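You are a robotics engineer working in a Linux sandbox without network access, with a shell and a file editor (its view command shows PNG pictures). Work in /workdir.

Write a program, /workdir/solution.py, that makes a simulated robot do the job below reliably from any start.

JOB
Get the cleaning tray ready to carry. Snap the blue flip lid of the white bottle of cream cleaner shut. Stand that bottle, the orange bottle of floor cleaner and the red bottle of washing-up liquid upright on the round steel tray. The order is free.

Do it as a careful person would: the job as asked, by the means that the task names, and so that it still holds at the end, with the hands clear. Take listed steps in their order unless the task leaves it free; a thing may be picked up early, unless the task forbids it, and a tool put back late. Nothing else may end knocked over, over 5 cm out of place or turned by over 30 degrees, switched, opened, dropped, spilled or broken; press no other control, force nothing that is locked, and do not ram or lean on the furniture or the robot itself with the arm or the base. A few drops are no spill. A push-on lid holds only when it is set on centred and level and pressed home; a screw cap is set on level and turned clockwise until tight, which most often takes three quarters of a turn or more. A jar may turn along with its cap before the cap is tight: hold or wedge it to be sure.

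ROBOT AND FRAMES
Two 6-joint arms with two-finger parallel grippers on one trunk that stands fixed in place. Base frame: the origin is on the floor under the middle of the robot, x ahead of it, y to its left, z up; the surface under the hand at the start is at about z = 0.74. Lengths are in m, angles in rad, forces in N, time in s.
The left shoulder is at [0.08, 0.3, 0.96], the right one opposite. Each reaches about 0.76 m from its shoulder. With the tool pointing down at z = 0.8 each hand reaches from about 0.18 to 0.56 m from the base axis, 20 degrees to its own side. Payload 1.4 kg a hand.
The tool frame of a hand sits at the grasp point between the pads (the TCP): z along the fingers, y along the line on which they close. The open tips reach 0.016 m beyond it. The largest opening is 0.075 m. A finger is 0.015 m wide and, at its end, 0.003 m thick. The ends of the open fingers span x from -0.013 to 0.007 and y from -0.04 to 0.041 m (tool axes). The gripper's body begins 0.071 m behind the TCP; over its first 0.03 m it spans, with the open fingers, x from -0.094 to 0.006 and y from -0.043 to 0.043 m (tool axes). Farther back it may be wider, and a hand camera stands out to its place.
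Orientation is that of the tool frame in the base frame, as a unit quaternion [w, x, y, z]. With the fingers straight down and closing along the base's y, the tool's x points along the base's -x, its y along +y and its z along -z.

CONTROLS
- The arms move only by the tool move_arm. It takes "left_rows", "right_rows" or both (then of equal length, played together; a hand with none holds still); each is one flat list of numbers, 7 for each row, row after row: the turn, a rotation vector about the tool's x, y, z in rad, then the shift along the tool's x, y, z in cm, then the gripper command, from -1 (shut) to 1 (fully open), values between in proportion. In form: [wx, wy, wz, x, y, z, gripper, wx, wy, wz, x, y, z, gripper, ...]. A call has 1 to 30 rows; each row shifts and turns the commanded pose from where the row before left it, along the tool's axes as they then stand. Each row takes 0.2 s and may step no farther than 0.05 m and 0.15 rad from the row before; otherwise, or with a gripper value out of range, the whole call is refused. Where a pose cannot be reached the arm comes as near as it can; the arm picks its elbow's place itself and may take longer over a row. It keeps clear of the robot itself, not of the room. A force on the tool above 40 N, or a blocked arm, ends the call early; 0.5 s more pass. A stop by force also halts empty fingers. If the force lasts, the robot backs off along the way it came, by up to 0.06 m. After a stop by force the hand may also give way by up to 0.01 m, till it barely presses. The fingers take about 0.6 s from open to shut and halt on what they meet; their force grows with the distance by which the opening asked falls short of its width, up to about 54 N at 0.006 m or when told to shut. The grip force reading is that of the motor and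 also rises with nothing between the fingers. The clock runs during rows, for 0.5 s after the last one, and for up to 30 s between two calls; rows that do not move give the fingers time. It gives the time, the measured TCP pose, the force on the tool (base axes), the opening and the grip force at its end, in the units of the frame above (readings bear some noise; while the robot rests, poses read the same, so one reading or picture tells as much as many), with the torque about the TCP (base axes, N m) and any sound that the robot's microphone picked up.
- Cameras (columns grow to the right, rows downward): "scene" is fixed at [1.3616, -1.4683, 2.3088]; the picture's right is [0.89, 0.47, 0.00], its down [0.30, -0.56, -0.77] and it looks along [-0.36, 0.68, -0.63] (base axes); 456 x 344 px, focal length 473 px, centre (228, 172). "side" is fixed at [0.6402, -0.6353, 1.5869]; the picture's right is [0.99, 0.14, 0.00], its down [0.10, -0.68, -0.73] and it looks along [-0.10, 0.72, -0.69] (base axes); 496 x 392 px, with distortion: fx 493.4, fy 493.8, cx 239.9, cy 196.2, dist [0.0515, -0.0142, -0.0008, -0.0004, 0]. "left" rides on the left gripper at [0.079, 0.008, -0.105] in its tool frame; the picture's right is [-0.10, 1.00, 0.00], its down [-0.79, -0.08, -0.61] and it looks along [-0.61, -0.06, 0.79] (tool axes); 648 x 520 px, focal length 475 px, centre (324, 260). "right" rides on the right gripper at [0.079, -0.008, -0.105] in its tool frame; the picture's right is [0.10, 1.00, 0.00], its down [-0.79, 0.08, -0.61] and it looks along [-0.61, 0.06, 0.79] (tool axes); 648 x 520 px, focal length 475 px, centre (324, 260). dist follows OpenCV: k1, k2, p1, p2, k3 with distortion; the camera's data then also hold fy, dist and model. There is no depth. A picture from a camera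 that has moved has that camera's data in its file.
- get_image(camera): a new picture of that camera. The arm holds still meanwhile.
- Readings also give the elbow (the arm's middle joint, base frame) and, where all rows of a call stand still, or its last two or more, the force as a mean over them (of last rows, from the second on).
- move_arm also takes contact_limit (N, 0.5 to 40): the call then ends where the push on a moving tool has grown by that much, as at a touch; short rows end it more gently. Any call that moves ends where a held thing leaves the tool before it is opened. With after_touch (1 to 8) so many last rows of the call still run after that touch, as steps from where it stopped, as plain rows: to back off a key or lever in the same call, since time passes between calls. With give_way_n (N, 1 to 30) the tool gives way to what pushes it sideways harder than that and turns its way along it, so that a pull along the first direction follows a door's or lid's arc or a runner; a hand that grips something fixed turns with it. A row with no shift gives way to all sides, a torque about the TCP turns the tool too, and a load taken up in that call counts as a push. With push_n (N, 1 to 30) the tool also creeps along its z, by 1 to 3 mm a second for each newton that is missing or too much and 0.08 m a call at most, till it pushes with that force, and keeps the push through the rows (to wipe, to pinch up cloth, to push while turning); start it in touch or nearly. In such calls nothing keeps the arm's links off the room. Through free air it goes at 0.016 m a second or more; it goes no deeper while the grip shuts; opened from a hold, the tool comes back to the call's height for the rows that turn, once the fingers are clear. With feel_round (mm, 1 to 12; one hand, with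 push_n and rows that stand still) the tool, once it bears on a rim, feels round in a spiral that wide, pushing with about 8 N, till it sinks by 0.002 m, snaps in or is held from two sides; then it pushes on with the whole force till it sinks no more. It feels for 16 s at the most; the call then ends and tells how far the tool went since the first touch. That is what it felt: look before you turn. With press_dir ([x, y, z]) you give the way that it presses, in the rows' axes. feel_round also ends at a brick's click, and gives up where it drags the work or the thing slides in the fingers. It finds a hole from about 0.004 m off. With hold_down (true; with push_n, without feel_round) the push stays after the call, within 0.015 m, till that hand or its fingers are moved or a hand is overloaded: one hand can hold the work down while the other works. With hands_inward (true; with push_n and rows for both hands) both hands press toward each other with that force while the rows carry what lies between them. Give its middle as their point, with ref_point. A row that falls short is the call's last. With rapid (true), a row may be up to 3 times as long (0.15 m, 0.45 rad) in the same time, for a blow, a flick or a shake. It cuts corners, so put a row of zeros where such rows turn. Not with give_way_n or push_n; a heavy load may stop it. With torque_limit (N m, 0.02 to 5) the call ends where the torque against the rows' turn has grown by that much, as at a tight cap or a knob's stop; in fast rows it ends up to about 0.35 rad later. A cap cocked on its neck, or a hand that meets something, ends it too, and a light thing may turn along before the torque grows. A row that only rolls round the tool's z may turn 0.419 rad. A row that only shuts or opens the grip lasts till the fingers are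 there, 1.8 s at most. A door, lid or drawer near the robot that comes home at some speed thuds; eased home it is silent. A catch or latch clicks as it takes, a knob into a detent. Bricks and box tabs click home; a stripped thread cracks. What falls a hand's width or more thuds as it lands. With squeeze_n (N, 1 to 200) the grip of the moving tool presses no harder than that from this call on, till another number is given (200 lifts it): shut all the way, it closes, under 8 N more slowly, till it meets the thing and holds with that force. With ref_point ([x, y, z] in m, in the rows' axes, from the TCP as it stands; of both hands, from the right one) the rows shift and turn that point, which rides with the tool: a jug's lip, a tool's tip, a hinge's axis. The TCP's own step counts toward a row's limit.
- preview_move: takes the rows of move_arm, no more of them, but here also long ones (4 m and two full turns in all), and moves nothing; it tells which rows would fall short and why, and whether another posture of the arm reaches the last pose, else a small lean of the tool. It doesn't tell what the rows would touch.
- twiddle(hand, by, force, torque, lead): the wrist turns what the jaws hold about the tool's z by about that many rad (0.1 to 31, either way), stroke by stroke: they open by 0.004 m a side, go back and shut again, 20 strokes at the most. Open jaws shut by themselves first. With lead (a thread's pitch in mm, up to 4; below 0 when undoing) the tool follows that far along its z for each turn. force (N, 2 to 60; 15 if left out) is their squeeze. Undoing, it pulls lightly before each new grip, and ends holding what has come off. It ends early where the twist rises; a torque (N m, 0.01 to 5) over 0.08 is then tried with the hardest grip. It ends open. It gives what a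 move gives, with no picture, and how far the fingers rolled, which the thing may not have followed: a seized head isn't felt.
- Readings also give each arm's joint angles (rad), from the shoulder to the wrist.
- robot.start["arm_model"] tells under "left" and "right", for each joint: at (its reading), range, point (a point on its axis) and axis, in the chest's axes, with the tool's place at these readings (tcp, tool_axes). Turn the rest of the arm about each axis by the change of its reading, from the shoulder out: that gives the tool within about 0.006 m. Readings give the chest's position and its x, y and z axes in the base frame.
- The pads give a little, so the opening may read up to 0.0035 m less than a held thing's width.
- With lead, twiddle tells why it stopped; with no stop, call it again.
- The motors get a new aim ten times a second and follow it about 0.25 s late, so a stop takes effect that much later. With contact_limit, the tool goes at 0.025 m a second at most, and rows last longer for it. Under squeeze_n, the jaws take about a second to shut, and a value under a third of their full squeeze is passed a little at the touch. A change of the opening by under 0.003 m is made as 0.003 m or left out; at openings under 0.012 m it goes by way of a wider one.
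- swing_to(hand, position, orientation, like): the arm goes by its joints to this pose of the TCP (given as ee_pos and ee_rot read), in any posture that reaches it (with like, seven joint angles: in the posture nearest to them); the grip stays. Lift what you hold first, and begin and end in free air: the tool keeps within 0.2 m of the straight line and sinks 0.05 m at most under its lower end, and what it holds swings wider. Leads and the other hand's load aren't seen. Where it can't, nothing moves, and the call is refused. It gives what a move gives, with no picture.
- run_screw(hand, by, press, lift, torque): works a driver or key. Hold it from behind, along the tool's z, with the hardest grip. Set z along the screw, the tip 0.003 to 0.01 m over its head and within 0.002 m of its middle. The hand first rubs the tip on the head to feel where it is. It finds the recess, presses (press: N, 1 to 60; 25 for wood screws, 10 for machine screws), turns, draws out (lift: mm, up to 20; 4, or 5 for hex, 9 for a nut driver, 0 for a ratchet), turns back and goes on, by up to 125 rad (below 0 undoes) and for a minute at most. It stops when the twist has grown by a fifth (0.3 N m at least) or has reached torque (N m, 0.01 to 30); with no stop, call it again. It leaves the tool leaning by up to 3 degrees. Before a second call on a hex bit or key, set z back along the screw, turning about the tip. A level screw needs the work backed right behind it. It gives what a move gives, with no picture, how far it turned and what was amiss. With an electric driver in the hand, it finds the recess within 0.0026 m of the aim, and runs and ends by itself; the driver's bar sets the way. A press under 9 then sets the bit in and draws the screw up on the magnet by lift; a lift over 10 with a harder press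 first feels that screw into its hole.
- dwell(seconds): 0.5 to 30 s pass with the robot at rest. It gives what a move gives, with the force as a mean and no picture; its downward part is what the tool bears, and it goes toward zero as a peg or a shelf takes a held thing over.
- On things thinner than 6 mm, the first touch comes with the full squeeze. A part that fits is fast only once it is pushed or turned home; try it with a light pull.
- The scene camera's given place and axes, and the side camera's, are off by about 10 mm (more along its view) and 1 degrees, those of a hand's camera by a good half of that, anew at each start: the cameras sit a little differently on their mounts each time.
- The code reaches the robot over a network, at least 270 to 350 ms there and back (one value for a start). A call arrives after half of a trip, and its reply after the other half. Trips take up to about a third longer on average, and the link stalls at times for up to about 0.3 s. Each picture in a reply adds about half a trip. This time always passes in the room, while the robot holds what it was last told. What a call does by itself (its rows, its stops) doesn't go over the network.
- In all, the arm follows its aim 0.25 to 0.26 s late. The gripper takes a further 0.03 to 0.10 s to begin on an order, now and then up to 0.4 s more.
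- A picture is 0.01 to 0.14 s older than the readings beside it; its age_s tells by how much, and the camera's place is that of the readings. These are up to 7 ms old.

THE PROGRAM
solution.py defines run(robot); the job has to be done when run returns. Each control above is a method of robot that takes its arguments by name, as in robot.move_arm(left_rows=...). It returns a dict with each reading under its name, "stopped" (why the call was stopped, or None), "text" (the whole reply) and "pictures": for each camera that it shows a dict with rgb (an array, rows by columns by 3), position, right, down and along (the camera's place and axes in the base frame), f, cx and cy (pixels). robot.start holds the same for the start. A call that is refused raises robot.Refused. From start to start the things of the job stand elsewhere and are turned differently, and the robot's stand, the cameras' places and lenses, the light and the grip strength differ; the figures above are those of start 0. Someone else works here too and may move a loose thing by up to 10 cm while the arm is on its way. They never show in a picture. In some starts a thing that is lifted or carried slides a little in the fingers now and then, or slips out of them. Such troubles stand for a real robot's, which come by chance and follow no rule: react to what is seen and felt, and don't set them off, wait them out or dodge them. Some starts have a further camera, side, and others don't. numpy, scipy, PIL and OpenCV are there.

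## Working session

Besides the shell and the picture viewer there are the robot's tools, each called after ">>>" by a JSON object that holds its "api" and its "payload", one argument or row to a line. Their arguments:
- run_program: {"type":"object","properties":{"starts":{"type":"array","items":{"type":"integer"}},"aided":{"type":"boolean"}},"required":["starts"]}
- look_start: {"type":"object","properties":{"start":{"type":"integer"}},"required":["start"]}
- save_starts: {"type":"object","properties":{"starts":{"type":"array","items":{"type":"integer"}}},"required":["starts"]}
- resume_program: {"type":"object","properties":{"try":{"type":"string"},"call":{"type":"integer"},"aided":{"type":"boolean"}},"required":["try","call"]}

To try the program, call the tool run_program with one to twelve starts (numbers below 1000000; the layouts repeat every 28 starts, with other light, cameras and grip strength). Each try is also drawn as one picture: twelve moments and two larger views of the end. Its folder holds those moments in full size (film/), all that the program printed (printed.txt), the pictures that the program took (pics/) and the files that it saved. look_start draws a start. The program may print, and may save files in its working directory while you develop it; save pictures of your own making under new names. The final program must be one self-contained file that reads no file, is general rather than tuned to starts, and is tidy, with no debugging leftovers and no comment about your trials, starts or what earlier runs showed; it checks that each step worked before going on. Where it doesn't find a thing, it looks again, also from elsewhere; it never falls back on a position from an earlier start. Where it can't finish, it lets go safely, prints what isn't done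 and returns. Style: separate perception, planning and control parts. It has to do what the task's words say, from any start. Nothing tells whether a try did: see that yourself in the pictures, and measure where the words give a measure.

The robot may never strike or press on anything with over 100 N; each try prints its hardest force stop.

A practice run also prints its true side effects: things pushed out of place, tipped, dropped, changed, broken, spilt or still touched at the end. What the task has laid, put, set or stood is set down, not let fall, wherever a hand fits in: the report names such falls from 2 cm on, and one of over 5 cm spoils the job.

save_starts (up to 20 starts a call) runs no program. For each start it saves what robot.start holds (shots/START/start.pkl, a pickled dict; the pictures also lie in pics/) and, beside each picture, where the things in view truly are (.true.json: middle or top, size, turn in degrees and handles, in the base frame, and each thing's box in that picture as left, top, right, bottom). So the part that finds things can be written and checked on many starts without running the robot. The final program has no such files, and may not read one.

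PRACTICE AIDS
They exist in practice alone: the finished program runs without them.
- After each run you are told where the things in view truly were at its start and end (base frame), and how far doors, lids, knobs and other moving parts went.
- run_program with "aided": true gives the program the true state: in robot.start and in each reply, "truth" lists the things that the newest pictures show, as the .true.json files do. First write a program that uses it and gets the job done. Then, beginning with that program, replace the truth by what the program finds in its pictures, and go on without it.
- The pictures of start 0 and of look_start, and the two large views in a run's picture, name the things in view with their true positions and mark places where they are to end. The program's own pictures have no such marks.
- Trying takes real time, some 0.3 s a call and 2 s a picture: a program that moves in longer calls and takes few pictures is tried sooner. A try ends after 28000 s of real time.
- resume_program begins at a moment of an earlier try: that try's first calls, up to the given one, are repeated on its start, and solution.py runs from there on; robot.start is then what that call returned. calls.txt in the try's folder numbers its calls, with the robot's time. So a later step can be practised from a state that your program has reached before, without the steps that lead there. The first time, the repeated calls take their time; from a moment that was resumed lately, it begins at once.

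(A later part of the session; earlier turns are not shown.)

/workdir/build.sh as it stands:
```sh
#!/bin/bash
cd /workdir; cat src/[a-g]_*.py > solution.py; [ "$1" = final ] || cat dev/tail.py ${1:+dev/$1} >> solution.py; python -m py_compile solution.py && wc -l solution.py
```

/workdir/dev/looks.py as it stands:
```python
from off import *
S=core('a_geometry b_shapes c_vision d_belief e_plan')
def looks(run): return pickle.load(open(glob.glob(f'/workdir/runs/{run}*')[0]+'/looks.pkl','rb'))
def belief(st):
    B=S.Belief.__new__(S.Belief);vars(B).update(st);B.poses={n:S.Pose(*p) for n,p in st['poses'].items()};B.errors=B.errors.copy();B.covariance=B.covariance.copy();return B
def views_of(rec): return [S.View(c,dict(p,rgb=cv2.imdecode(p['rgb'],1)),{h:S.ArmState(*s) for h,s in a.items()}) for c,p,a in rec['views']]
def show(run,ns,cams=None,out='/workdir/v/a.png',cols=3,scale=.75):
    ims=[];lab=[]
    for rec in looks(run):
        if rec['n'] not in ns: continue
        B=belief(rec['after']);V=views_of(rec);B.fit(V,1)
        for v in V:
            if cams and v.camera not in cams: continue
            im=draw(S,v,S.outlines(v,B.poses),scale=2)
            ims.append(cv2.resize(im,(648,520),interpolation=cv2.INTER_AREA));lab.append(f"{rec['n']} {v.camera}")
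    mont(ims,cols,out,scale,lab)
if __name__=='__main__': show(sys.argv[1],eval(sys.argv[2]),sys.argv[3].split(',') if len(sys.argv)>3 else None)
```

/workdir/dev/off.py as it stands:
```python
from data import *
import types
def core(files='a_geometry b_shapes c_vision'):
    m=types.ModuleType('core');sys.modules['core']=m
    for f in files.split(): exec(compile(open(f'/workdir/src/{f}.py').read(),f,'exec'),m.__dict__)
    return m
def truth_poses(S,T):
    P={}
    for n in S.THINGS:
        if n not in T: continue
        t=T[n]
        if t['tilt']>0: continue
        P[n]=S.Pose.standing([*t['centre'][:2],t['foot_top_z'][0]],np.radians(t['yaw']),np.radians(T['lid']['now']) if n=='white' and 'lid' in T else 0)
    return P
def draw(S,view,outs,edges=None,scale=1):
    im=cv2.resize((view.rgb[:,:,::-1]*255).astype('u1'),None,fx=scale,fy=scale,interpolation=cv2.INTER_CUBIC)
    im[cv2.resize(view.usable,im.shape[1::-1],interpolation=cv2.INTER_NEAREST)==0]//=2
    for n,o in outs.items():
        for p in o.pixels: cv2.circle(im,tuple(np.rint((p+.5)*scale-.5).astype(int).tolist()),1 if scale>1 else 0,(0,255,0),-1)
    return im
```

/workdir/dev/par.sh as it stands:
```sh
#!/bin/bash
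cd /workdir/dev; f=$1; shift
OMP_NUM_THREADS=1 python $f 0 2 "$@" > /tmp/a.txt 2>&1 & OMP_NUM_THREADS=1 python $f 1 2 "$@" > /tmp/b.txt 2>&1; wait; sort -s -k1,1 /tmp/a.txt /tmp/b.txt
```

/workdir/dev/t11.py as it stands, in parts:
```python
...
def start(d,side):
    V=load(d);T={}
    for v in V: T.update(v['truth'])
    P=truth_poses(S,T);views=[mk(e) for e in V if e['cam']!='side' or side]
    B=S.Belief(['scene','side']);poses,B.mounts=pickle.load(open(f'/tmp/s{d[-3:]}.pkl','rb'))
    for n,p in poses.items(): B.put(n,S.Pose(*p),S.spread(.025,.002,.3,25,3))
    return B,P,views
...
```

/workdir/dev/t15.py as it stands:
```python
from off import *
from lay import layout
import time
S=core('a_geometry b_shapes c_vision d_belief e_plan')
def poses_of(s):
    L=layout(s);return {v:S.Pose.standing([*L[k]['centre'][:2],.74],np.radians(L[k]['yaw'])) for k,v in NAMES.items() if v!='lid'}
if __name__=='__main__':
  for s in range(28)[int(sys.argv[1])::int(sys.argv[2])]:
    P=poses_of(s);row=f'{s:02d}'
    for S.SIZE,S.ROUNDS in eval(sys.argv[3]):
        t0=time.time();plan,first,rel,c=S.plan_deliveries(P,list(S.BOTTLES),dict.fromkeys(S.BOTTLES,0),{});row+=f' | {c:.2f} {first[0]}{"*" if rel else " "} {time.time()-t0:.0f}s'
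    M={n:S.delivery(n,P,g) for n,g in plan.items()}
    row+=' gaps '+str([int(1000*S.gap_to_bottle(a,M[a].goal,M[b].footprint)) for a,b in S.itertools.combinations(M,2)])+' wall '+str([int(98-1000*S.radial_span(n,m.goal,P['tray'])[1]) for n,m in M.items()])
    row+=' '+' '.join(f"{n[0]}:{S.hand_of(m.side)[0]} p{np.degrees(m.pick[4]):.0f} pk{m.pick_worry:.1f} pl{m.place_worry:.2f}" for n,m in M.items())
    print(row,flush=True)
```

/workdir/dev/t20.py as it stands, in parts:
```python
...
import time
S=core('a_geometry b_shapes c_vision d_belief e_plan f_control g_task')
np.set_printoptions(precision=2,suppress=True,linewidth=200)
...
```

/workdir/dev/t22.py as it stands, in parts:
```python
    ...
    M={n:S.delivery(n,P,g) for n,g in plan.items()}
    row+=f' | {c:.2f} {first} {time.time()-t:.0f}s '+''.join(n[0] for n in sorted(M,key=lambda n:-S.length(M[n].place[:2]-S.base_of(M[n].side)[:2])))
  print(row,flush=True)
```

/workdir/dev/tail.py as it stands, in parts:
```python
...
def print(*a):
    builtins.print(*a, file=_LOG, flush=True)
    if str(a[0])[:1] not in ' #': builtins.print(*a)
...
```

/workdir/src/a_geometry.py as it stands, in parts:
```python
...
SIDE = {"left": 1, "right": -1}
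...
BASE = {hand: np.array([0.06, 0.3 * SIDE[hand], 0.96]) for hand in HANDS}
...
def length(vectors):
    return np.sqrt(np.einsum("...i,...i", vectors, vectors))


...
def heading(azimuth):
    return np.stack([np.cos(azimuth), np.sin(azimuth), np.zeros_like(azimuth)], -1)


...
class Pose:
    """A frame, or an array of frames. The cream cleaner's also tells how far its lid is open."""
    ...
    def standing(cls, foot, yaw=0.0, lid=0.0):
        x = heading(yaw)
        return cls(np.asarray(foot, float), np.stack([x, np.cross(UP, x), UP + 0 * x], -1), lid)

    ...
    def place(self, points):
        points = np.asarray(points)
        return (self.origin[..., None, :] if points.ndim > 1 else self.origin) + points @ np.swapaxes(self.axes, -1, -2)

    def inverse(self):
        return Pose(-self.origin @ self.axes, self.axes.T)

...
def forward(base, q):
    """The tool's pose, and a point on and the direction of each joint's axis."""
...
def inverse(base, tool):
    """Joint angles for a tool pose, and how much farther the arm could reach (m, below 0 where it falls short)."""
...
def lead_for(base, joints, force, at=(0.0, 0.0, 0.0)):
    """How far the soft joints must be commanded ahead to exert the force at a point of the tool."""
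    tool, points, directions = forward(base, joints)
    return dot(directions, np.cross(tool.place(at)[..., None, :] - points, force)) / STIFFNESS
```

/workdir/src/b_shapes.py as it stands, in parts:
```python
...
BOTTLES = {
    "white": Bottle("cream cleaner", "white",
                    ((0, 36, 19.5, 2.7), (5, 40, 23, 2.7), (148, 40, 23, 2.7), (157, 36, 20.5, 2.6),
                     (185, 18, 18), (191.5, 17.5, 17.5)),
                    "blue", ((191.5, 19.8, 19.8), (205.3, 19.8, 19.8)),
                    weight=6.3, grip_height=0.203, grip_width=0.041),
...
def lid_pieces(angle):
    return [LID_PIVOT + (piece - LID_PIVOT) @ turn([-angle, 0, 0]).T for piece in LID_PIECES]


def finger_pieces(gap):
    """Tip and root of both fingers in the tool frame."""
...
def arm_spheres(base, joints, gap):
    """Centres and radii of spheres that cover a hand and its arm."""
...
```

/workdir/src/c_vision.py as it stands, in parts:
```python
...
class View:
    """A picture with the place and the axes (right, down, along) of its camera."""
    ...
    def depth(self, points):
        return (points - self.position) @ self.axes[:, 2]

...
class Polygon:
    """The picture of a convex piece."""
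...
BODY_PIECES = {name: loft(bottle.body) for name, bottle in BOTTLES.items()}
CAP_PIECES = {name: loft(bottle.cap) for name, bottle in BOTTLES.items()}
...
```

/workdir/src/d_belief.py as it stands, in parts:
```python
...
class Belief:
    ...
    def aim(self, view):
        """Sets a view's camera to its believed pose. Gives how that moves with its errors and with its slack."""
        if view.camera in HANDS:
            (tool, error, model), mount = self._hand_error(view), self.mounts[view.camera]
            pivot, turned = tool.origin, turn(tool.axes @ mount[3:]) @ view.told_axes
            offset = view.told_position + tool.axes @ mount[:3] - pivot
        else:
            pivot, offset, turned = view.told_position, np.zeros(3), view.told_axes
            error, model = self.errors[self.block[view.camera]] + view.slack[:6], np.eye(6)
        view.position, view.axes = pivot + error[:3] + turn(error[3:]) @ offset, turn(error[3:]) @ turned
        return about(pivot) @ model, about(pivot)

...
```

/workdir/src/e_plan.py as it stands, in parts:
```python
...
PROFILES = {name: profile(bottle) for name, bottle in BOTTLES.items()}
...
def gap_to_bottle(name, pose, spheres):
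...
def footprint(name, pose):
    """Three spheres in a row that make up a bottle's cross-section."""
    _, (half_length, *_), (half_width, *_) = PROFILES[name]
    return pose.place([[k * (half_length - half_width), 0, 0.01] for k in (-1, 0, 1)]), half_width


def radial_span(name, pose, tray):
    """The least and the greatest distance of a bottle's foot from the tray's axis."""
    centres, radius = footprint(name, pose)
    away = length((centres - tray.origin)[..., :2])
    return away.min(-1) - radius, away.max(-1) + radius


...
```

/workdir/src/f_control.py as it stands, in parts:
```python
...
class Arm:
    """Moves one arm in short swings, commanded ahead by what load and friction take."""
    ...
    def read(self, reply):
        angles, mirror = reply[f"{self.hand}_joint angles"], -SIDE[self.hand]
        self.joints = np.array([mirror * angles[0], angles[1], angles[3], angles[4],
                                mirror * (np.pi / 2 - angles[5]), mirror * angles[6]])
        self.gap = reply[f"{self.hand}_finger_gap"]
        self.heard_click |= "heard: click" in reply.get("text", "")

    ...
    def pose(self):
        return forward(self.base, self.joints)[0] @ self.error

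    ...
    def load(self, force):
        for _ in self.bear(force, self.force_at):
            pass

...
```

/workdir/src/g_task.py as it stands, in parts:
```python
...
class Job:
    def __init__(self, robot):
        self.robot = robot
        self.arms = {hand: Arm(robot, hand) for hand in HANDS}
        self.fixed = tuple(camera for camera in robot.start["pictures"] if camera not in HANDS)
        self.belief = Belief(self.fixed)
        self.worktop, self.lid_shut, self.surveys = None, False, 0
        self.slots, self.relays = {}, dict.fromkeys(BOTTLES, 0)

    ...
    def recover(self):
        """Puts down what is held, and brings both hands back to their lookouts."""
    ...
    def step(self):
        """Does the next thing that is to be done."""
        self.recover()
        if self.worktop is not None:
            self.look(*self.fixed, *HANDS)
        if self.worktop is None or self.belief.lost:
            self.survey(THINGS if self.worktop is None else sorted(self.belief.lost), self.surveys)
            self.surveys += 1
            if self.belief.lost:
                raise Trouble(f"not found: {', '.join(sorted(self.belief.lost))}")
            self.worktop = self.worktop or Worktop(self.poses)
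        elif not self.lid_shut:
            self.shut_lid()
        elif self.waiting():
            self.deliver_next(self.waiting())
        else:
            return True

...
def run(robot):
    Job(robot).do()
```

>>> {"api": "run_program", "payload": {
  "starts": [2,5,11,22],
  "aided": true
}}

```text
start 2: the program crashed; ended at 18 s after 17 calls; force stops 0; side effects: none; picture: runs/026_start2/film.png
truly, at the start (base frame, m): cream cleaner flip lid middle [0.484, -0.121, 0.964], turned to 110.0 degrees (shut 0.0, open 150.0); cream cleaner middle [0.457, -0.135, 0.843], turned -62.0 degrees; round tray middle [0.812, 0.139, 0.763], turned -149.0 degrees; cleaner bottle middle [0.52, 0.041, 0.864], turned -108.0 degrees; washing-up liquid middle [0.414, 0.237, 0.852], turned -136.0 degrees; lid middle [0.52, 0.041, 0.979], turned -108.0 degrees
truly, at the end (base frame, m): cream cleaner flip lid middle [0.484, -0.121, 0.964], turned to 110.0 degrees (shut 0.0, open 150.0); cream cleaner middle [0.457, -0.135, 0.843], turned -62.0 degrees; round tray middle [0.812, 0.139, 0.763], turned -149.0 degrees; cleaner bottle middle [0.52, 0.041, 0.864], turned -108.0 degrees; washing-up liquid middle [0.414, 0.237, 0.852], turned -136.0 degrees; lid middle [0.52, 0.041, 0.979], turned -108.0 degrees
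truly, parts that move: cream cleaner flip lid turns from 0 (shut) to 150 (open) degrees: 110 at the start, 110 to 110 on the way, 110 at the end
~~~~^^^^^
  File "solution.py", line 1623, in run
    Job(robot).do()
    ~~~~~~~~~~~~~^^
  File "solution.py", line 1613, in do
    if self.step():
       ~~~~~~~~~^^
  File "solution.py", line 1592, in step
    self.recover()
    ~~~~~~~~~~~~^^
  File "solution.py", line 1587, in recover
    self.look(*self.fixed, *HANDS)
    ~~~~~~~~~^^^^^^^^^^^^^^^^^^^^^
  File "solution.py", line 1681, in look
    r = _look(self, *cams)
  File "solution.py", line 1371, in look
    self.belief.follow(views, held)
    ~~~~~~~~~~~~~~~~~~^^^^^^^^^^^^^
  File "solution.py", line 1690, in g
    LOOKS.append(rec); r = f(self, views, *a); rec['after'] = _state(self); SPY.pics = []; return r
                           ~^^^^^^^^^^^^^^^^^
  File "solution.py", line 801, in follow
    doubtful = trial.doubtful(self.CONVINCING) - {held}
               ~~~~~~~~~~~~~~^^^^^^^^^^^^^^^^^
  File "solution.py", line 816, in doubtful
    return {name for name in THINGS if self.sight[name] > 40 and self.support[name] < least}
                                       ~~~~~~~~~~^^^^^^
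KeyError: 'white'

calls 17 cpu 1
Traceback (most recent call last):
  File "solution.py", line 1704, in run
    try: _run(SPY)
         ~~~~^^^^^
  File "solution.py", line 1623, in run
    Job(robot).do()
    ~~~~~~~~~~~~~^^
  File "solution.py", line 1613, in do
    if self.step():
       ~~~~~~~~~^^
  File "solution.py", line 1592, in step
    self.recover()
    ~~~~~~~~~~~~^^
  File "solution.py", line 1587, in recover
    self.look(*self.fixed, *HANDS)
    ~~~~~~~~~^^^^^^^^^^^^^^^^^^^^^
  File "solution.py", line 1681, in look
    r = _look(self, *cams)
  File "solution.py", line 1371, in look
    self.belief.follow(views, held)
    ~~~~~~~~~~~~~~~~~~^^^^^^^^^^^^^
  File "solution.py", line 1690, in g
    LOOKS.append(rec); r = f(self, views, *a); rec['after'] = _state(self); SPY.pics = []; return r
                           ~^^^^^^^^^^^^^^^^^
  File "solution.py", line 801, in follow
    doubtful = trial.doubtful(self.CONVINCING) - {held}
               ~~~~~~~~~~~~~~^^^^^^^^^^^^^^^^^
  File "solution.py", line 816, in doubtful
    return {name for name in THINGS if self.sight[name] > 40 and self.support[name] < least}
                                       ~~~~~~~~~~^^^^^^
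KeyError: 'white'

start 5: the program crashed; ended at 17 s after 17 calls; force stops 0; side effects: none; picture: runs/026_start5/film.png
truly, at the start (base frame, m): cream cleaner flip lid middle [0.552, -0.272, 0.964], turned to 110.0 degrees (shut 0.0, open 150.0); cream cleaner middle [0.532, -0.249, 0.843], turned -138.0 degrees; round tray middle [0.782, -0.021, 0.763], turned 12.0 degrees; cleaner bottle middle [0.495, -0.043, 0.864], turned -88.0 degrees; washing-up liquid middle [0.592, 0.217, 0.852], turned 178.0 degrees; lid middle [0.495, -0.043, 0.979], turned -88.0 degrees
truly, at the end (base frame, m): cream cleaner flip lid middle [0.552, -0.272, 0.964], turned to 110.0 degrees (shut 0.0, open 150.0); cream cleaner middle [0.532, -0.249, 0.843], turned -138.0 degrees; round tray middle [0.782, -0.021, 0.763], turned 12.0 degrees; cleaner bottle middle [0.495, -0.043, 0.864], turned -88.0 degrees; washing-up liquid middle [0.592, 0.217, 0.852], turned 178.0 degrees; lid middle [0.495, -0.043, 0.979], turned -88.0 degrees
truly, parts that move: cream cleaner flip lid turns from 0 (shut) to 150 (open) degrees: 110 at the start, 110 to 110 on the way, 110 at the end
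~~~~^^^^^
  File "solution.py", line 1623, in run
    Job(robot).do()
    ~~~~~~~~~~~~~^^
  File "solution.py", line 1613, in do
    if self.step():
       ~~~~~~~~~^^
  File "solution.py", line 1592, in step
    self.recover()
    ~~~~~~~~~~~~^^
  File "solution.py", line 1587, in recover
    self.look(*self.fixed, *HANDS)
    ~~~~~~~~~^^^^^^^^^^^^^^^^^^^^^
  File "solution.py", line 1681, in look
    r = _look(self, *cams)
  File "solution.py", line 1371, in look
    self.belief.follow(views, held)
    ~~~~~~~~~~~~~~~~~~^^^^^^^^^^^^^
  File "solution.py", line 1690, in g
    LOOKS.append(rec); r = f(self, views, *a); rec['after'] = _state(self); SPY.pics = []; return r
                           ~^^^^^^^^^^^^^^^^^
  File "solution.py", line 801, in follow
    doubtful = trial.doubtful(self.CONVINCING) - {held}
               ~~~~~~~~~~~~~~^^^^^^^^^^^^^^^^^
  File "solution.py", line 816, in doubtful
    return {name for name in THINGS if self.sight[name] > 40 and self.support[name] < least}
                                       ~~~~~~~~~~^^^^^^
KeyError: 'white'

calls 17 cpu 1
Traceback (most recent call last):
  File "solution.py", line 1704, in run
    try: _run(SPY)
         ~~~~^^^^^
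  File "solution.py", line 1623, in run
    Job(robot).do()
    ~~~~~~~~~~~~~^^
  File "solution.py", line 1613, in do
    if self.step():
       ~~~~~~~~~^^
  File "solution.py", line 1592, in step
    self.recover()
    ~~~~~~~~~~~~^^
  File "solution.py", line 1587, in recover
    self.look(*self.fixed, *HANDS)
    ~~~~~~~~~^^^^^^^^^^^^^^^^^^^^^
  File "solution.py", line 1681, in look
    r = _look(self, *cams)
  File "solution.py", line 1371, in look
    self.belief.follow(views, held)
    ~~~~~~~~~~~~~~~~~~^^^^^^^^^^^^^
  File "solution.py", line 1690, in g
    LOOKS.append(rec); r = f(self, views, *a); rec['after'] = _state(self); SPY.pics = []; return r
                           ~^^^^^^^^^^^^^^^^^
  File "solution.py", line 801, in follow
    doubtful = trial.doubtful(self.CONVINCING) - {held}
               ~~~~~~~~~~~~~~^^^^^^^^^^^^^^^^^
  File "solution.py", line 816, in doubtful
    return {name for name in THINGS if self.sight[name] > 40 and self.support[name] < least}
                                       ~~~~~~~~~~^^^^^^
KeyError: 'white'

start 11: the program crashed; ended at 18 s after 17 calls; force stops 0; side effects: none; picture: runs/026_start11/film.png
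truly, at the start (base frame, m): cream cleaner flip lid middle [0.441, -0.288, 0.964], turned to 110.0 degrees (shut 0.0, open 150.0); cream cleaner middle [0.415, -0.272, 0.843], turned -121.0 degrees; round tray middle [0.822, -0.18, 0.763], turned 58.0 degrees; cleaner bottle middle [0.491, -0.16, 0.864], turned -5.0 degrees; washing-up liquid middle [0.556, 0.206, 0.852], turned -155.0 degrees; lid middle [0.491, -0.16, 0.979], turned -5.0 degrees
truly, at the end (base frame, m): cream cleaner flip lid middle [0.441, -0.288, 0.964], turned to 110.0 degrees (shut 0.0, open 150.0); cream cleaner middle [0.415, -0.272, 0.843], turned -121.0 degrees; round tray middle [0.822, -0.18, 0.763], turned 58.0 degrees; cleaner bottle middle [0.491, -0.16, 0.864], turned -5.0 degrees; washing-up liquid middle [0.556, 0.206, 0.852], turned -155.0 degrees; lid middle [0.491, -0.16, 0.979], turned -5.0 degrees
truly, parts that move: cream cleaner flip lid turns from 0 (shut) to 150 (open) degrees: 110 at the start, 110 to 110 on the way, 110 at the end
~~~~^^^^^
  File "solution.py", line 1623, in run
    Job(robot).do()
    ~~~~~~~~~~~~~^^
  File "solution.py", line 1613, in do
    if self.step():
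       ~~~~~~~~~^^
  File "solution.py", line 1592, in step
    self.recover()
    ~~~~~~~~~~~~^^
  File "solution.py", line 1587, in recover
    self.look(*self.fixed, *HANDS)
    ~~~~~~~~~^^^^^^^^^^^^^^^^^^^^^
  File "solution.py", line 1681, in look
    r = _look(self, *cams)
  File "solution.py", line 1371, in look
    self.belief.follow(views, held)
    ~~~~~~~~~~~~~~~~~~^^^^^^^^^^^^^
  File "solution.py", line 1690, in g
    LOOKS.append(rec); r = f(self, views, *a); rec['after'] = _state(self); SPY.pics = []; return r
                           ~^^^^^^^^^^^^^^^^^
  File "solution.py", line 801, in follow
    doubtful = trial.doubtful(self.CONVINCING) - {held}
               ~~~~~~~~~~~~~~^^^^^^^^^^^^^^^^^
  File "solution.py", line 816, in doubtful
    return {name for name in THINGS if self.sight[name] > 40 and self.support[name] < least}
                                       ~~~~~~~~~~^^^^^^
KeyError: 'white'

calls 17 cpu 1
Traceback (most recent call last):
  File "solution.py", line 1704, in run
    try: _run(SPY)
         ~~~~^^^^^
  File "solution.py", line 1623, in run
    Job(robot).do()
    ~~~~~~~~~~~~~^^
  File "solution.py", line 1613, in do
    if self.step():
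       ~~~~~~~~~^^
  File "solution.py", line 1592, in step
    self.recover()
    ~~~~~~~~~~~~^^
  File "solution.py", line 1587, in recover
    self.look(*self.fixed, *HANDS)
    ~~~~~~~~~^^^^^^^^^^^^^^^^^^^^^
  File "solution.py", line 1681, in look
    r = _look(self, *cams)
  File "solution.py", line 1371, in look
    self.belief.follow(views, held)
    ~~~~~~~~~~~~~~~~~~^^^^^^^^^^^^^
  File "solution.py", line 1690, in g
    LOOKS.append(rec); r = f(self, views, *a); rec['after'] = _state(self); SPY.pics = []; return r
                           ~^^^^^^^^^^^^^^^^^
  File "solution.py", line 801, in follow
    doubtful = trial.doubtful(self.CONVINCING) - {held}
               ~~~~~~~~~~~~~~^^^^^^^^^^^^^^^^^
  File "solution.py", line 816, in doubtful
    return {name for name in THINGS if self.sight[name] > 40 and self.support[name] < least}
                                       ~~~~~~~~~~^^^^^^
KeyError: 'white'

start 22: the program crashed; ended at 17 s after 17 calls; force stops 0; side effects: none; picture: runs/026_start22/film.png
truly, at the start (base frame, m): cream cleaner flip lid middle [0.468, -0.019, 0.964], turned to 110.0 degrees (shut 0.0, open 150.0); cream cleaner middle [0.46, 0.011, 0.843], turned -164.0 degrees; round tray middle [0.822, -0.193, 0.763], turned -24.0 degrees; cleaner bottle middle [0.673, 0.122, 0.864], turned -8.0 degrees; washing-up liquid middle [0.803, 0.259, 0.852], turned 139.0 degrees; lid middle [0.673, 0.122, 0.979], turned -8.0 degrees
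truly, at the end (base frame, m): cream cleaner flip lid middle [0.468, -0.019, 0.964], turned to 110.0 degrees (shut 0.0, open 150.0); cream cleaner middle [0.46, 0.011, 0.843], turned -164.0 degrees; round tray middle [0.822, -0.193, 0.763], turned -24.0 degrees; cleaner bottle middle [0.673, 0.122, 0.864], turned -8.0 degrees; washing-up liquid middle [0.803, 0.259, 0.852], turned 139.0 degrees; lid middle [0.673, 0.122, 0.979], turned -8.0 degrees
truly, parts that move: cream cleaner flip lid turns from 0 (shut) to 150 (open) degrees: 110 at the start, 110 to 110 on the way, 110 at the end
~~~~^^^^^
  File "solution.py", line 1623, in run
    Job(robot).do()
    ~~~~~~~~~~~~~^^
  File "solution.py", line 1613, in do
    if self.step():
       ~~~~~~~~~^^
  File "solution.py", line 1592, in step
    self.recover()
    ~~~~~~~~~~~~^^
  File "solution.py", line 1587, in recover
    self.look(*self.fixed, *HANDS)
    ~~~~~~~~~^^^^^^^^^^^^^^^^^^^^^
  File "solution.py", line 1681, in look
    r = _look(self, *cams)
  File "solution.py", line 1371, in look
    self.belief.follow(views, held)
    ~~~~~~~~~~~~~~~~~~^^^^^^^^^^^^^
  File "solution.py", line 1690, in g
    LOOKS.append(rec); r = f(self, views, *a); rec['after'] = _state(self); SPY.pics = []; return r
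                           ~^^^^^^^^^^^^^^^^^
  File "solution.py", line 801, in follow
    doubtful = trial.doubtful(self.CONVINCING) - {held}
               ~~~~~~~~~~~~~~^^^^^^^^^^^^^^^^^
  File "solution.py", line 816, in doubtful
    return {name for name in THINGS if self.sight[name] > 40 and self.support[name] < least}
                                       ~~~~~~~~~~^^^^^^
KeyError: 'white'

calls 17 cpu 1
Traceback (most recent call last):
  File "solution.py", line 1704, in run
    try: _run(SPY)
         ~~~~^^^^^
  File "solution.py", line 1623, in run
    Job(robot).do()
    ~~~~~~~~~~~~~^^
  File "solution.py", line 1613, in do
    if self.step():
       ~~~~~~~~~^^
  File "solution.py", line 1592, in step
    self.recover()
    ~~~~~~~~~~~~^^
  File "solution.py", line 1587, in recover
    self.look(*self.fixed, *HANDS)
    ~~~~~~~~~^^^^^^^^^^^^^^^^^^^^^
  File "solution.py", line 1681, in look
    r = _look(self, *cams)
  File "solution.py", line 1371, in look
    self.belief.follow(views, held)
    ~~~~~~~~~~~~~~~~~~^^^^^^^^^^^^^
  File "solution.py", line 1690, in g
    LOOKS.append(rec); r = f(self, views, *a); rec['after'] = _state(self); SPY.pics = []; return r
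                           ~^^^^^^^^^^^^^^^^^
  File "solution.py", line 801, in follow
    doubtful = trial.doubtful(self.CONVINCING) - {held}
               ~~~~~~~~~~~~~~^^^^^^^^^^^^^^^^^
  File "solution.py", line 816, in doubtful
    return {name for name in THINGS if self.sight[name] > 40 and self.support[name] < least}
                                       ~~~~~~~~~~^^^^^^
KeyError: 'white'
```

```bash
cd /workdir && python - <<'E'
p='src/g_task.py';s=open(p).read()
s=s.replace('''        self.recover()
        if self.worktop is not None:
            self.look''','''        if self.worktop is not None:
            self.recover()
            self.look''')
open(p,'w').write(s)
E
cat > dev/mock.py <<'E'
"""an offline stand-in for the robot: ideal soft arms, flat-shaded pictures, scripted troubles"""
from off import *
from t15 import poses_of
import time
S=core('a_geometry b_shapes c_vision d_belief e_plan f_control g_task'+(' h_extra' if os.path.exists('/workdir/src/h_extra.py') else ''))
np.set_printoptions(precision=3,suppress=True,linewidth=200)
COL=dict(white=(225,225,215),orange=(230,130,30),red=(200,30,30),blue=(30,70,170))
class Mock:
    class Refused(Exception):pass
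    def __init__(s,k,events=(),side=True):
        s.P={n:S.Pose(p.origin,p.axes,S.LID_AJAR*(n=='white')) for n,p in poses_of(k).items()}
        st=pickle.load(open(f'/workdir/shots/{k}/start.pkl','rb'));s.cams={c:dict(p,dist=None) for c,p in st['pictures'].items() if side or c!='side'}
        s.q={};s.gap={h:.075 for h in S.HANDS};s.held=None;s.n=0;s.events=list(events);s.mount={};s.notes=[];s.cmd={};s.since=0
        for h in S.HANDS:
            a,m=st[f'{h}_joint angles'],-S.SIDE[h];s.q[h]=s.cmd[h]=np.array([m*a[0],a[1],a[3],a[4],m*(np.pi/2-a[5]),m*a[6]])
            p=s.cams[h];s.mount[h]=s.tool(h).inverse()@S.Pose(np.array(p['position']),np.array([p['right'],p['down'],p['along']]).T)
        s.start=dict(s.reply(),pictures=s.cams)
    def tool(s,h): return S.forward(S.BASE[h],s.q[h])[0]
    def reply(s,text='',stopped=None):
        r=dict(text=text,stopped=stopped,time_s=s.n)
        for h,q in s.q.items():
            m=-S.SIDE[h];r[f'{h}_joint angles']=[m*q[0],q[1],0,q[2],q[3],np.pi/2-m*q[4],m*q[5]];r[f'{h}_finger_gap']=s.gap[h];r[f'{h}_ft_force']=[0,0,0]
        return r
    def note(s,x):
        if not s.notes or s.notes[-1][1]!=x: s.notes.append((s.n,x))
    def ground(s,p):
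        r=S.length((p-s.P['tray'].origin)[...,:2]);return .74+np.where(r<.15,np.interp(r,[.098,.15],[.004,.044]),0)
    def sunk(s,n,pose):
        pts=pose.place(np.vstack(S.BODY_PIECES[n]));return (s.ground(pts)-pts[:,2]).max()
    def solve(s,h):
        cmd=s.cmd[h];b=S.BASE[h];text=''
        def at(f,where=(0,0,0)):
            q=cmd
            for _ in range(3):q=cmd-S.lead_for(b,q,f*S.UP,where)
            return q
        if s.held and s.held[0]==h:
            _,n,g=s.held;w=S.BOTTLES[n].weight
            for f in np.arange(w,-40,-.1):
                s.q[h]=at(f);s.P[n]=s.tool(h)@g
                if s.sunk(n,s.P[n])<=0:break
            if f<-8:s.note(f'pressed {n}')
        else:
            s.q[h]=cmd;W=s.P['white'];tip=lambda:W.inverse().place(s.tool(h).place(S.FINGERTIP))-S.LID_PIVOT
            t=tip()
            if s.gap[h]<.005 and abs(t[0])<.02 and S.length(t[1:])<.06 and W.tilt<.1:
                for f in np.arange(0,-40,-.5):
                    s.q[h]=at(f,S.FINGERTIP);t=tip();r=S.length(t[1:]);a=np.arctan2(t[2],-t[1])%(2*np.pi)-np.arcsin(min(.0107/r,1))
                    if a>.08 and a<4:break
                if r<.042 or f<0:
                    lid=min(W.lid,a)
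                    if f<-11 and lid>0:lid=0;text='heard: click'
                    s.P['white']=S.replace(W,lid=lid)
        sph=S.arm_spheres(b,s.q[h],s.gap[h])
        for n in S.BOTTLES:
            if s.held and s.held[1]==n:continue
            k=slice(16,None) if S.length(s.tool(h).origin-s.P[n].place(S.UP*.22))<.07 else slice(None)
            if S.gap_to_bottle(n,s.P[n],(sph[0][k],sph[1][k]))<-.003:s.note(f'{h} HIT {n}')
            if s.held and s.P[s.held[1]].tilt<.3 and S.gap_to_bottle(n,s.P[n],S.footprint(s.held[1],s.P[s.held[1]]))<-.002:s.note(f'load HIT {n}')
        if (sph[0][:,2]-sph[1]).min()<.738:s.note(f'{h} HIT table')
        return text
    def tick(s):
        s.n+=1;s.since=s.since+1 if s.held else 0
        for e in list(s.events):
            if e(s):s.events.remove(e)
    def swing_to(s,hand,position,orientation,like):
        s.tick();a,m=like,-S.SIDE[hand];s.cmd[hand]=np.array([m*a[0],a[1],a[3],a[4],m*(np.pi/2-a[5]),m*a[6]]);return s.reply(s.solve(hand))
    def move_arm(s,**k):
        s.tick();h=[x for x in k if x.endswith('_rows')][0][:-5];g=(k[h+'_rows'][-1]+1)/2*.075
        if s.held and s.held[0]==h and g>s.gap[h]:
            n=s.held[1];p=s.P[n];s.held=None
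            if s.sunk(n,p)<-.005 or .1<p.tilt<1.3:s.note(f'DROP {n} {s.sunk(n,p):.3f} tilt {p.tilt:.2f}')
            if p.tilt<.2:s.P[n]=S.Pose.standing([*p.origin[:2],s.ground(p.origin)],p.yaw,p.lid)
        if g==0:
            for n,b in S.BOTTLES.items():
                c=s.tool(h).inverse().place(s.P[n].place(b.grip_height*S.UP))
                if S.length(c)<.014 and s.gap[h]>b.grip_width:s.held=(h,n,s.tool(h).inverse()@s.P[n]);g=b.grip_width
        s.gap[h]=g;return s.reply()
    def dwell(s,seconds): s.tick();return s.reply()
    def get_image(s,camera):
        s.tick();p=dict(s.cams[camera])
        if camera in S.HANDS:
            c=s.tool(camera)@s.mount[camera];p.update(position=c.origin,right=c.axes[:,0],down=c.axes[:,1],along=c.axes[:,2])
        v=S.View(camera,p,{});im=np.full((*v.size[::-1],3),(120,140,110),np.uint8)
        def fill(pts,col):
            if v.depth(pts).min()>.01:cv2.fillConvexPoly(im,np.rint(np.clip(S.Polygon(v,pts).corners,-9e3,9e3)*16).astype(np.int32),col,cv2.LINE_AA,4)
        for r,col in zip(S.TRAY_RINGS,((70,70,75),(150,140,140))):fill(s.P['tray'].place(r),col)
        for n in sorted(S.BOTTLES,key=lambda n:-S.length((s.P[n].origin-v.position)[:2])):
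            for pcs,paint in ((S.BODY_PIECES[n],S.BOTTLES[n].paint),(S.CAP_PIECES[n]+(S.lid_pieces(s.P[n].lid) if n=='white' else []),S.BOTTLES[n].cap_paint)):
                for pc in pcs:fill(s.P[n].place(pc),COL[paint])
        if camera in S.HANDS:
            for pc in S.finger_pieces(s.gap[camera]):fill(s.tool(camera).place(pc),(25,25,25))
        p['rgb']=im;s.im=im;return dict(pictures={camera:p})
    def verdict(s):
        T=s.P['tray'];ok=s.P['white'].lid==0 and all(s.P[n].tilt<.1 and S.radial_span(n,s.P[n],T)[1]<.112 for n in S.BOTTLES) and not s.held
        return f"{'OK' if ok else 'FAIL'} calls {s.n} {s.notes}"
def shove(name,call,d,turn=0):
    def e(m):
        if m.n>=call and not (m.held and m.held[1]==name):p=m.P[name];m.P[name]=S.Pose.standing(p.origin+[*d,0],p.yaw+turn,p.lid);m.note(f'moved {name}');return True
    return e
def lying(n,p,az,shift=(0,0)):
    z=S.heading(az);x=S.heading(az+np.pi/2);w=S.PROFILES[n][2][0]
    return S.Pose(np.array([p.origin[0]+shift[0],p.origin[1]+shift[1],.74+w]),np.stack([x,np.cross(z,x),z],1),p.lid)
def slip(after,name=None,fall=None):
    def e(m):
        if m.held and m.since>=after and name in (None,m.held[1]):
            h,n,_=m.held;p=m.P[n];m.held=None;m.gap[h]=0;m.solve(h);m.note(f'slip {n}')
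            m.P[n]=S.Pose.standing([*p.origin[:2],m.ground(p.origin)],p.yaw,p.lid) if fall is None else lying(n,p,fall);return True
    return e
def play(k,events=(),side=True,tag=''):
    m=Mock(k,events,side);msgs=[];S.print=lambda *a:msgs.append(f'{m.n} {a[0]}');t=time.time();S.run(m);print(f'{k:02d}{tag}',m.verdict(),msgs,f'{time.time()-t:.0f}s',flush=True);return m
if __name__=='__main__':
    for args in eval(sys.argv[3])[int(sys.argv[1])::int(sys.argv[2])]: play(*args)
E
./build.sh; cd dev; ./par.sh mock.py "[(0,[slip(12)]),(2,[shove('orange',150,(.03,.08),.4)],False),(5,[slip(14,None,2.)]),(8,[shove('tray',200,(-.06,.06))])]" 2>&1 | tail -20
```

```text
1706 solution.py
                                                                                          ^^
                                                                                          ^^
    S=core('a_geometry b_shapes c_vision d_belief e_plan f_control g_task'+(' h_extra' if os.path.exists('/workdir/src/h_extra.py') else ''))
    S=core('a_geometry b_shapes c_vision d_belief e_plan f_control g_task'+(' h_extra' if os.path.exists('/workdir/src/h_extra.py') else ''))
  File "/workdir/dev/mock.py", line 5, in <module>
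  File "/workdir/dev/mock.py", line 5, in <module>
NameError: name 'os' is not defined. Did you forget to import 'os'?
NameError: name 'os' is not defined. Did you forget to import 'os'?
Traceback (most recent call last):
Traceback (most recent call last):
```

```bash
cd /workdir/dev; sed -i "s/+(' h_extra' if os.path.exists('\/workdir\/src\/h_extra.py') else '')//" mock.py; ./par.sh mock.py "[(0,[slip(12)]),(2,[shove('orange',150,(.03,.08),.4)],False),(5,[slip(14,None,2.)]),(8,[shove('tray',200,(-.06,.06))])]" 2>&1 | tail -12 | cut -c1-600
```

```text
00 FAIL calls 690 [] ["690 Not done: the cream cleaner's lid is not shut; the cream cleaner does not stand on the tray; the floor cleaner does not stand on the tray; the washing-up liquid does not stand on the tray."] 66s
02 FAIL calls 602 [(150, 'moved orange')] ['151 Trouble: not where it was: orange.', "602 Not done: the cream cleaner's lid is not shut; the cream cleaner does not stand on the tray; the floor cleaner does not stand on the tray; the washing-up liquid does not stand on the tray."] 45s
05 FAIL calls 685 [] ["685 Not done: the cream cleaner's lid is not shut; the cream cleaner does not stand on the tray; the floor cleaner does not stand on the tray; the washing-up liquid does not stand on the tray."] 65s
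08 FAIL calls 659 [(200, 'moved tray')] ['205 Trouble: not where it was: tray.', "659 Not done: the cream cleaner's lid is not shut; the cream cleaner does not stand on the tray; the floor cleaner does not stand on the tray; the washing-up liquid does not stand on the tray."] 54s
```

```bash
cd /workdir/dev; cat > t24.py <<'E'
from mock import *
S.MOST_STEPS=2
sv=Mock.solve
def solve(s,h):
    r=sv(s,h);W=s.P['white'];t=W.inverse().place(s.tool(h).place(S.FINGERTIP))-S.LID_PIVOT
    if S.length(t)<.05:print(s.n,(t*1000).round(),round(np.degrees(W.lid)),r,end='; ')
    return r
Mock.solve=solve
play(0)
E
python t24.py | cut -c1-1500
```

```text
72 [-2. 41. 19.] 110 ; 74 [-2. 40. 18.] 110 ; 79 [-1. 36. 25.] 110 ; 80 [ 0. 28. 26.] 110 ; 81 [-1. 28. 23.] 110 ; 82 [ 0. 19. 26.] 107 ; 83 [-1. 21. 26.] 107 ; 84 [-1. 14. 29.] 97 ; 89 [-1. 13. 29.] 95 ; 90 [-0.  7. 32.] 83 ; 91 [-1.  6. 31.] 81 ; 92 [ 0. -2. 33.] 68 ; 93 [-1. -2. 31.] 67 ; 98 [  0. -10.  32.] 55 ; 99 [-1. -8. 28.] 52 ; 100 [  0. -16.  29.] 42 ; 101 [ -1. -15.  24.] 36 ; 102 [ -0. -22.  24.] 29 ; 107 [ -1. -20.  17.] 16 ; 108 [ -0. -27.  19.] 16 ; 109 [  2. -28.  16.] 10 ; 114 [ -1. -23.  13.] 6 ; 115 [ -1. -22.  13.] 5 ; 116 [  0. -23.  16.] 5 ; 117 [ -0. -22.  15.] 5 ; 119 [ -0. -22.  15.] 5 ; 120 [  0. -24.  16.] 5 ; 121 [ -1. -22.  13.] 5 ; 122 [ -1. -23.  14.] 5 ; 123 [ -3. -20.  29.] 5 ; 124 [ -4. -17.  36.] 5 ; 125 [ -6. -15.  45.] 5 ; 00 FAIL calls 132 [] ["132 Not done: the cream cleaner's lid is not shut; the cream cleaner does not stand on the tray; the floor cleaner does not stand on the tray; the washing-up liquid does not stand on the tray."] 24s
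```

```bash
cd /workdir/dev; python - <<'E'
s=open('mock.py').read()
s=s.replace("cmd=s.cmd[h];b=S.BASE[h];text=''","cmd=s.cmd[h];b=S.BASE[h];text='';q0=s.q[h];near=S.length(s.tool(h).origin-s.P['white'].place(S.LID_PIVOT))<.07")
s=s.replace("            return q\n","            return q-np.clip(q-q0,-S.Arm.FRICTION,S.Arm.FRICTION)\n")
s=s.replace("s.q[h]=cmd;W=","s.q[h]=at(0);W=").replace("abs(t[0])<.02 and S.length(t[1:])<.06 and","near and")
s=s.replace("if a>.08 and a<4:break","if a>.08 and a<4:break\n                    if t[2]>.02:break")
open('mock.py','w').write(s)
E
./par.sh mock.py "[(0,[slip(12)]),(2,[shove('orange',150,(.03,.08),.4)],False),(5,[slip(14,None,2.)]),(8,[shove('tray',200,(-.06,.06))])]" 2>&1 | tail -12 | cut -c1-600
```

```text
00 OK calls 464 [(175, 'slip white')] ['175 Trouble: the bottle slipped out.', '464 Done.'] 65s
02 OK calls 437 [(150, 'moved orange')] ['154 Trouble: not where it was: orange.', '437 Done.'] 52s
05 FAIL calls 319 [(180, 'slip white')] ['183 Trouble: the bottle slipped out.', '237 Trouble: not found: white.', '276 Trouble: not found: white.', '319 Trouble: not found: white.', '319 Not done: the cream cleaner does not stand on the tray; the floor cleaner does not stand on the tray; the washing-up liquid does not stand on the tray.'] 50s
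08 OK calls 529 [(200, 'moved tray')] ['203 Trouble: not where it was: tray.', '529 Done.'] 66s
```

>>> {"api": "run_program", "payload": {
  "starts": [2,5,11,22],
  "aided": true
}}

```text
start 2: the program ran to its end; ended at 573 s after 521 calls; force stops 0; side effects: none; picture: runs/027_start2/film.png
truly, at the start (base frame, m): cream cleaner flip lid middle [0.484, -0.121, 0.964], turned to 110.0 degrees (shut 0.0, open 150.0); cream cleaner middle [0.457, -0.135, 0.843], turned -62.0 degrees; round tray middle [0.812, 0.139, 0.763], turned -149.0 degrees; cleaner bottle middle [0.52, 0.041, 0.864], turned -108.0 degrees; washing-up liquid middle [0.414, 0.237, 0.852], turned -136.0 degrees; lid middle [0.52, 0.041, 0.979], turned -108.0 degrees
truly, at the end (base frame, m): cream cleaner flip lid middle [0.794, 0.085, 0.954], turned to -0.0 degrees (shut 0.0, open 150.0); cream cleaner middle [0.794, 0.085, 0.847], turned 18.0 degrees; round tray middle [0.812, 0.139, 0.763], turned -149.0 degrees; cleaner bottle middle [0.816, 0.182, 0.868], turned -70.0 degrees; washing-up liquid middle [0.752, 0.147, 0.856], turned -99.0 degrees
truly, parts that move: cream cleaner flip lid turns from 0 (shut) to 150 (open) degrees: 110 at the start, 0 to 110 on the way, -0 at the end
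Done.
calls 521 cpu 56

start 5: the program ran to its end; ended at 455 s after 444 calls; force stops 0; side effects: none; picture: runs/027_start5/film.png
truly, at the start (base frame, m): cream cleaner flip lid middle [0.552, -0.272, 0.964], turned to 110.0 degrees (shut 0.0, open 150.0); cream cleaner middle [0.532, -0.249, 0.843], turned -138.0 degrees; round tray middle [0.782, -0.021, 0.763], turned 12.0 degrees; cleaner bottle middle [0.495, -0.043, 0.864], turned -88.0 degrees; washing-up liquid middle [0.592, 0.217, 0.852], turned 178.0 degrees; lid middle [0.495, -0.043, 0.979], turned -88.0 degrees
truly, at the end (base frame, m): cream cleaner flip lid middle [0.791, -0.084, 0.954], turned to -0.0 degrees (shut 0.0, open 150.0); cream cleaner middle [0.791, -0.084, 0.847], turned -163.0 degrees; round tray middle [0.782, -0.021, 0.763], turned 12.0 degrees; cleaner bottle middle [0.765, 0.031, 0.868], turned -11.0 degrees; washing-up liquid middle [0.731, -0.033, 0.856], turned 171.0 degrees
truly, parts that move: cream cleaner flip lid turns from 0 (shut) to 150 (open) degrees: 110 at the start, -0 to 110 on the way, -0 at the end
Done.
calls 444 cpu 54

start 11: the program ran to its end; ended at 599 s after 547 calls; force stops 0; side effects: none; picture: runs/027_start11/film.png
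truly, at the start (base frame, m): cream cleaner flip lid middle [0.441, -0.288, 0.964], turned to 110.0 degrees (shut 0.0, open 150.0); cream cleaner middle [0.415, -0.272, 0.843], turned -121.0 degrees; round tray middle [0.822, -0.18, 0.763], turned 58.0 degrees; cleaner bottle middle [0.491, -0.16, 0.864], turned -5.0 degrees; washing-up liquid middle [0.556, 0.206, 0.852], turned -155.0 degrees; lid middle [0.491, -0.16, 0.979], turned -5.0 degrees
truly, at the end (base frame, m): cream cleaner flip lid middle [0.779, -0.196, 0.954], turned to -0.0 degrees (shut 0.0, open 150.0); cream cleaner middle [0.78, -0.196, 0.847], turned -156.0 degrees; round tray middle [0.822, -0.18, 0.763], turned 58.0 degrees; cleaner bottle middle [0.801, -0.121, 0.868], turned 24.0 degrees; washing-up liquid middle [0.819, -0.245, 0.856], turned 174.0 degrees
truly, parts that move: cream cleaner flip lid turns from 0 (shut) to 150 (open) degrees: 110 at the start, 0 to 110 on the way, -0 at the end
Trouble: the bottle slipped out.
Trouble: the bottle slipped out.
Done.
calls 547 cpu 62

start 22: the program ran to its end; ended at 557 s after 521 calls; force stops 0; side effects: none; picture: runs/027_start22/film.png
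truly, at the start (base frame, m): cream cleaner flip lid middle [0.468, -0.019, 0.964], turned to 110.0 degrees (shut 0.0, open 150.0); cream cleaner middle [0.46, 0.011, 0.843], turned -164.0 degrees; round tray middle [0.822, -0.193, 0.763], turned -24.0 degrees; cleaner bottle middle [0.673, 0.122, 0.864], turned -8.0 degrees; washing-up liquid middle [0.803, 0.259, 0.852], turned 139.0 degrees; lid middle [0.673, 0.122, 0.979], turned -8.0 degrees
truly, at the end (base frame, m): cream cleaner flip lid middle [0.761, -0.216, 0.954], turned to -0.0 degrees (shut 0.0, open 150.0); cream cleaner middle [0.761, -0.216, 0.847], turned 109.0 degrees; round tray middle [0.822, -0.193, 0.763], turned -25.0 degrees; cleaner bottle middle [0.808, -0.151, 0.868], turned -35.0 degrees; washing-up liquid middle [0.825, -0.246, 0.856], turned 66.0 degrees
truly, parts that move: cream cleaner flip lid turns from 0 (shut) to 150 (open) degrees: 110 at the start, 0 to 110 on the way, -0 at the end
Done.
calls 521 cpu 65
```

```bash
cd /workdir/dev; cat > t25.py <<'E'
from looks import *
np.set_printoptions(precision=2,suppress=True,linewidth=200)
R=[]
for d in glob.glob(f'/workdir/runs/{sys.argv[1]}_*'):
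    for s in pickle.load(open(d+'/swings.pkl','rb')): s['run']=d[-7:];R.append(s)
for lo,hi in ((.2,.45),(.45,.55),(.55,.65),(.65,.8),(.8,1.2),(1.2,4)):
    for w in (0,5.4,6.3,10.5):
        r=[s for s in R if lo<=s['q'][2]<hi and abs(s['force'][2]-w)<.1]
        if r: F=np.array([np.linalg.norm(s['F']) for s in r]);print(lo,hi,w,len(r),f'F {np.median(F):.0f} max {F.max():.0f}',end=' | ')
    print()
# vertical miss of loaded hops
for run in sorted({s['run'] for s in R}):
    row=run;prev=None
    for s in R:
        if s['run']==run and s['force'][2]>5.3 and s['force'][2] in (5.4,6.3,10.5):
            if prev is None or s['n']-prev>12: row+=f"\n  #{s['n']} w{s['force'][2]}:"
            prev=s['n'];row+=f" {S.forward(S.BASE[s['hand']],s['q'])[0].origin[2]*1000-740-{5.4:206,6.3:203,10.5:241}[s['force'][2]]:.0f}"
    print(row)
E
python t25.py 027; cd ..; grep -n "set_down\|load [0-9]*->0" runs/027_*/log.txt | grep load | cut -d: -f3- | cut -c1-100 | grep -v "gap 0.0 "
```

```text
0.45 0.55 10.5 4 F 20 max 24 | 
0.55 0.65 0 2 F 11 max 14 | 0.55 0.65 5.4 7 F 6 max 8 | 0.55 0.65 10.5 2 F 11 max 15 | 
0.65 0.8 0 25 F 7 max 18 | 0.65 0.8 5.4 11 F 11 max 19 | 0.65 0.8 6.3 24 F 10 max 22 | 0.65 0.8 10.5 20 F 16 max 31 | 
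0.8 1.2 0 111 F 9 max 16 | 0.8 1.2 5.4 25 F 11 max 22 | 0.8 1.2 6.3 16 F 15 max 21 | 0.8 1.2 10.5 26 F 19 max 25 | 
1.2 4 0 502 F 5 max 12 | 1.2 4 5.4 53 F 10 max 19 | 1.2 4 6.3 44 F 10 max 16 | 1.2 4 10.5 24 F 14 max 19 | 
_start2
  #253 w10.5: 15 15 34 42 33 73 85 79 80 44 42 37 36 35 24 28 27 36 28 24 24
  #363 w6.3: 13 14 24 33 43 36 36 38 65 88 75 77 48 42 27 28 29 31 26 24
  #457 w5.4: 11 20 30 33 31 32 32 32 57 75 77 75 49 34 29 28 24 14 16
_start5
  #163 w6.3: 0 3 20 27 22 39 67 68 68 57 28 30 27 25 14 20 24 11 11
  #273 w10.5: 13 13 28 47 61 82 80 81 69 51 44 35 31 29 32 37 39 39 32 31
  #378 w5.4: 5 8 21 24 25 38 51 70 79 70 71 50 39 27 24 19 17 8 8
start11
  #169 w10.5: -1 3 18 30 20 46 67 68 68 53 21 31 24 30 21 19 14 11
  #274 w5.4: 3 5 15 30 26 28 23 26 25 52 61 76 65 68 38 23 29 14 12 17 13 6 2
  #377 w6.3: -4 45
  #426 w6.3: -5 43 49
  #475 w6.3: -3 1 18 19 20 20 19 21 42 67 64 65 47 34 25 22 18 15 5 6
start22
  #171 w10.5: 21 23 25 36 41 45 81 90 98 79 45 30 27 28 26 26 24
  #264 w5.4: 4 7 14 26 23 27 26 26 23 27 29 31 49 25 21 22 14 7 6
  #359 w5.4: 14 16 31 82 90 82 83 74 63 66 41 42 32 26 26 20
  #450 w6.3: 11 13 26 36 33 40 33 33 54 81 77 77 63 44 33 30 28 24 19 16
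#216 t=249 load 10->0 gap 0.0382 off [ 0.88  -1.318  6.044] F [-12.4, -2.2, -8.5]
#331 t=368 load 5->0 gap 0.0298 off [ 0.413 -0.245  2.943] F [-6.5, 1.0, -1.1]
#529 t=579 load 6->0 gap 0.0422 off [1.188 0.12  4.157] F [-1.8, -1.0, -3.6]
#308 t=346 load 10->0 gap 0.038 off [1.143 0.673 5.31 ] F [12.2, -2.3, -10.9]
#412 t=456 load 6->0 gap 0.0422 off [-0.218 -1.217  7.213] F [-6.5, 1.8, -4.6]
#505 t=554 load 5->0 gap 0.03 off [3.215 0.03  4.834] F [13.1, -2.9, -1.9]
#212 t=242 load 10->0 gap 0.0381 off [-0.136  1.007  4.77 ] F [10.9, 2.1, -7.0]
#312 t=344 load 5->0 gap 0.0298 off [ 0.586 -0.237  2.997] F [-1.5, 1.5, -2.3]
#404 t=438 load 5->0 gap 0.0295 off [ 0.304 -0.451  3.452] F [-5.5, -0.2, -1.9]
#504 t=538 load 6->0 gap 0.0391 off [ 1.866 -0.957  4.666] F [-9.9, -1.4, -5.7]
#211 t=230 load 6->0 gap 0.0428 off [0.401 0.244 5.419] F [6.4, 1.9, -5.1]
#322 t=337 load 10->0 gap 0.0384 off [0.461 1.272 6.422] F [14.6, -5.0, -10.3]
#426 t=436 load 5->0 gap 0.0292 off [0.274 0.805 5.299] F [1.1, -0.3, -1.5]
```

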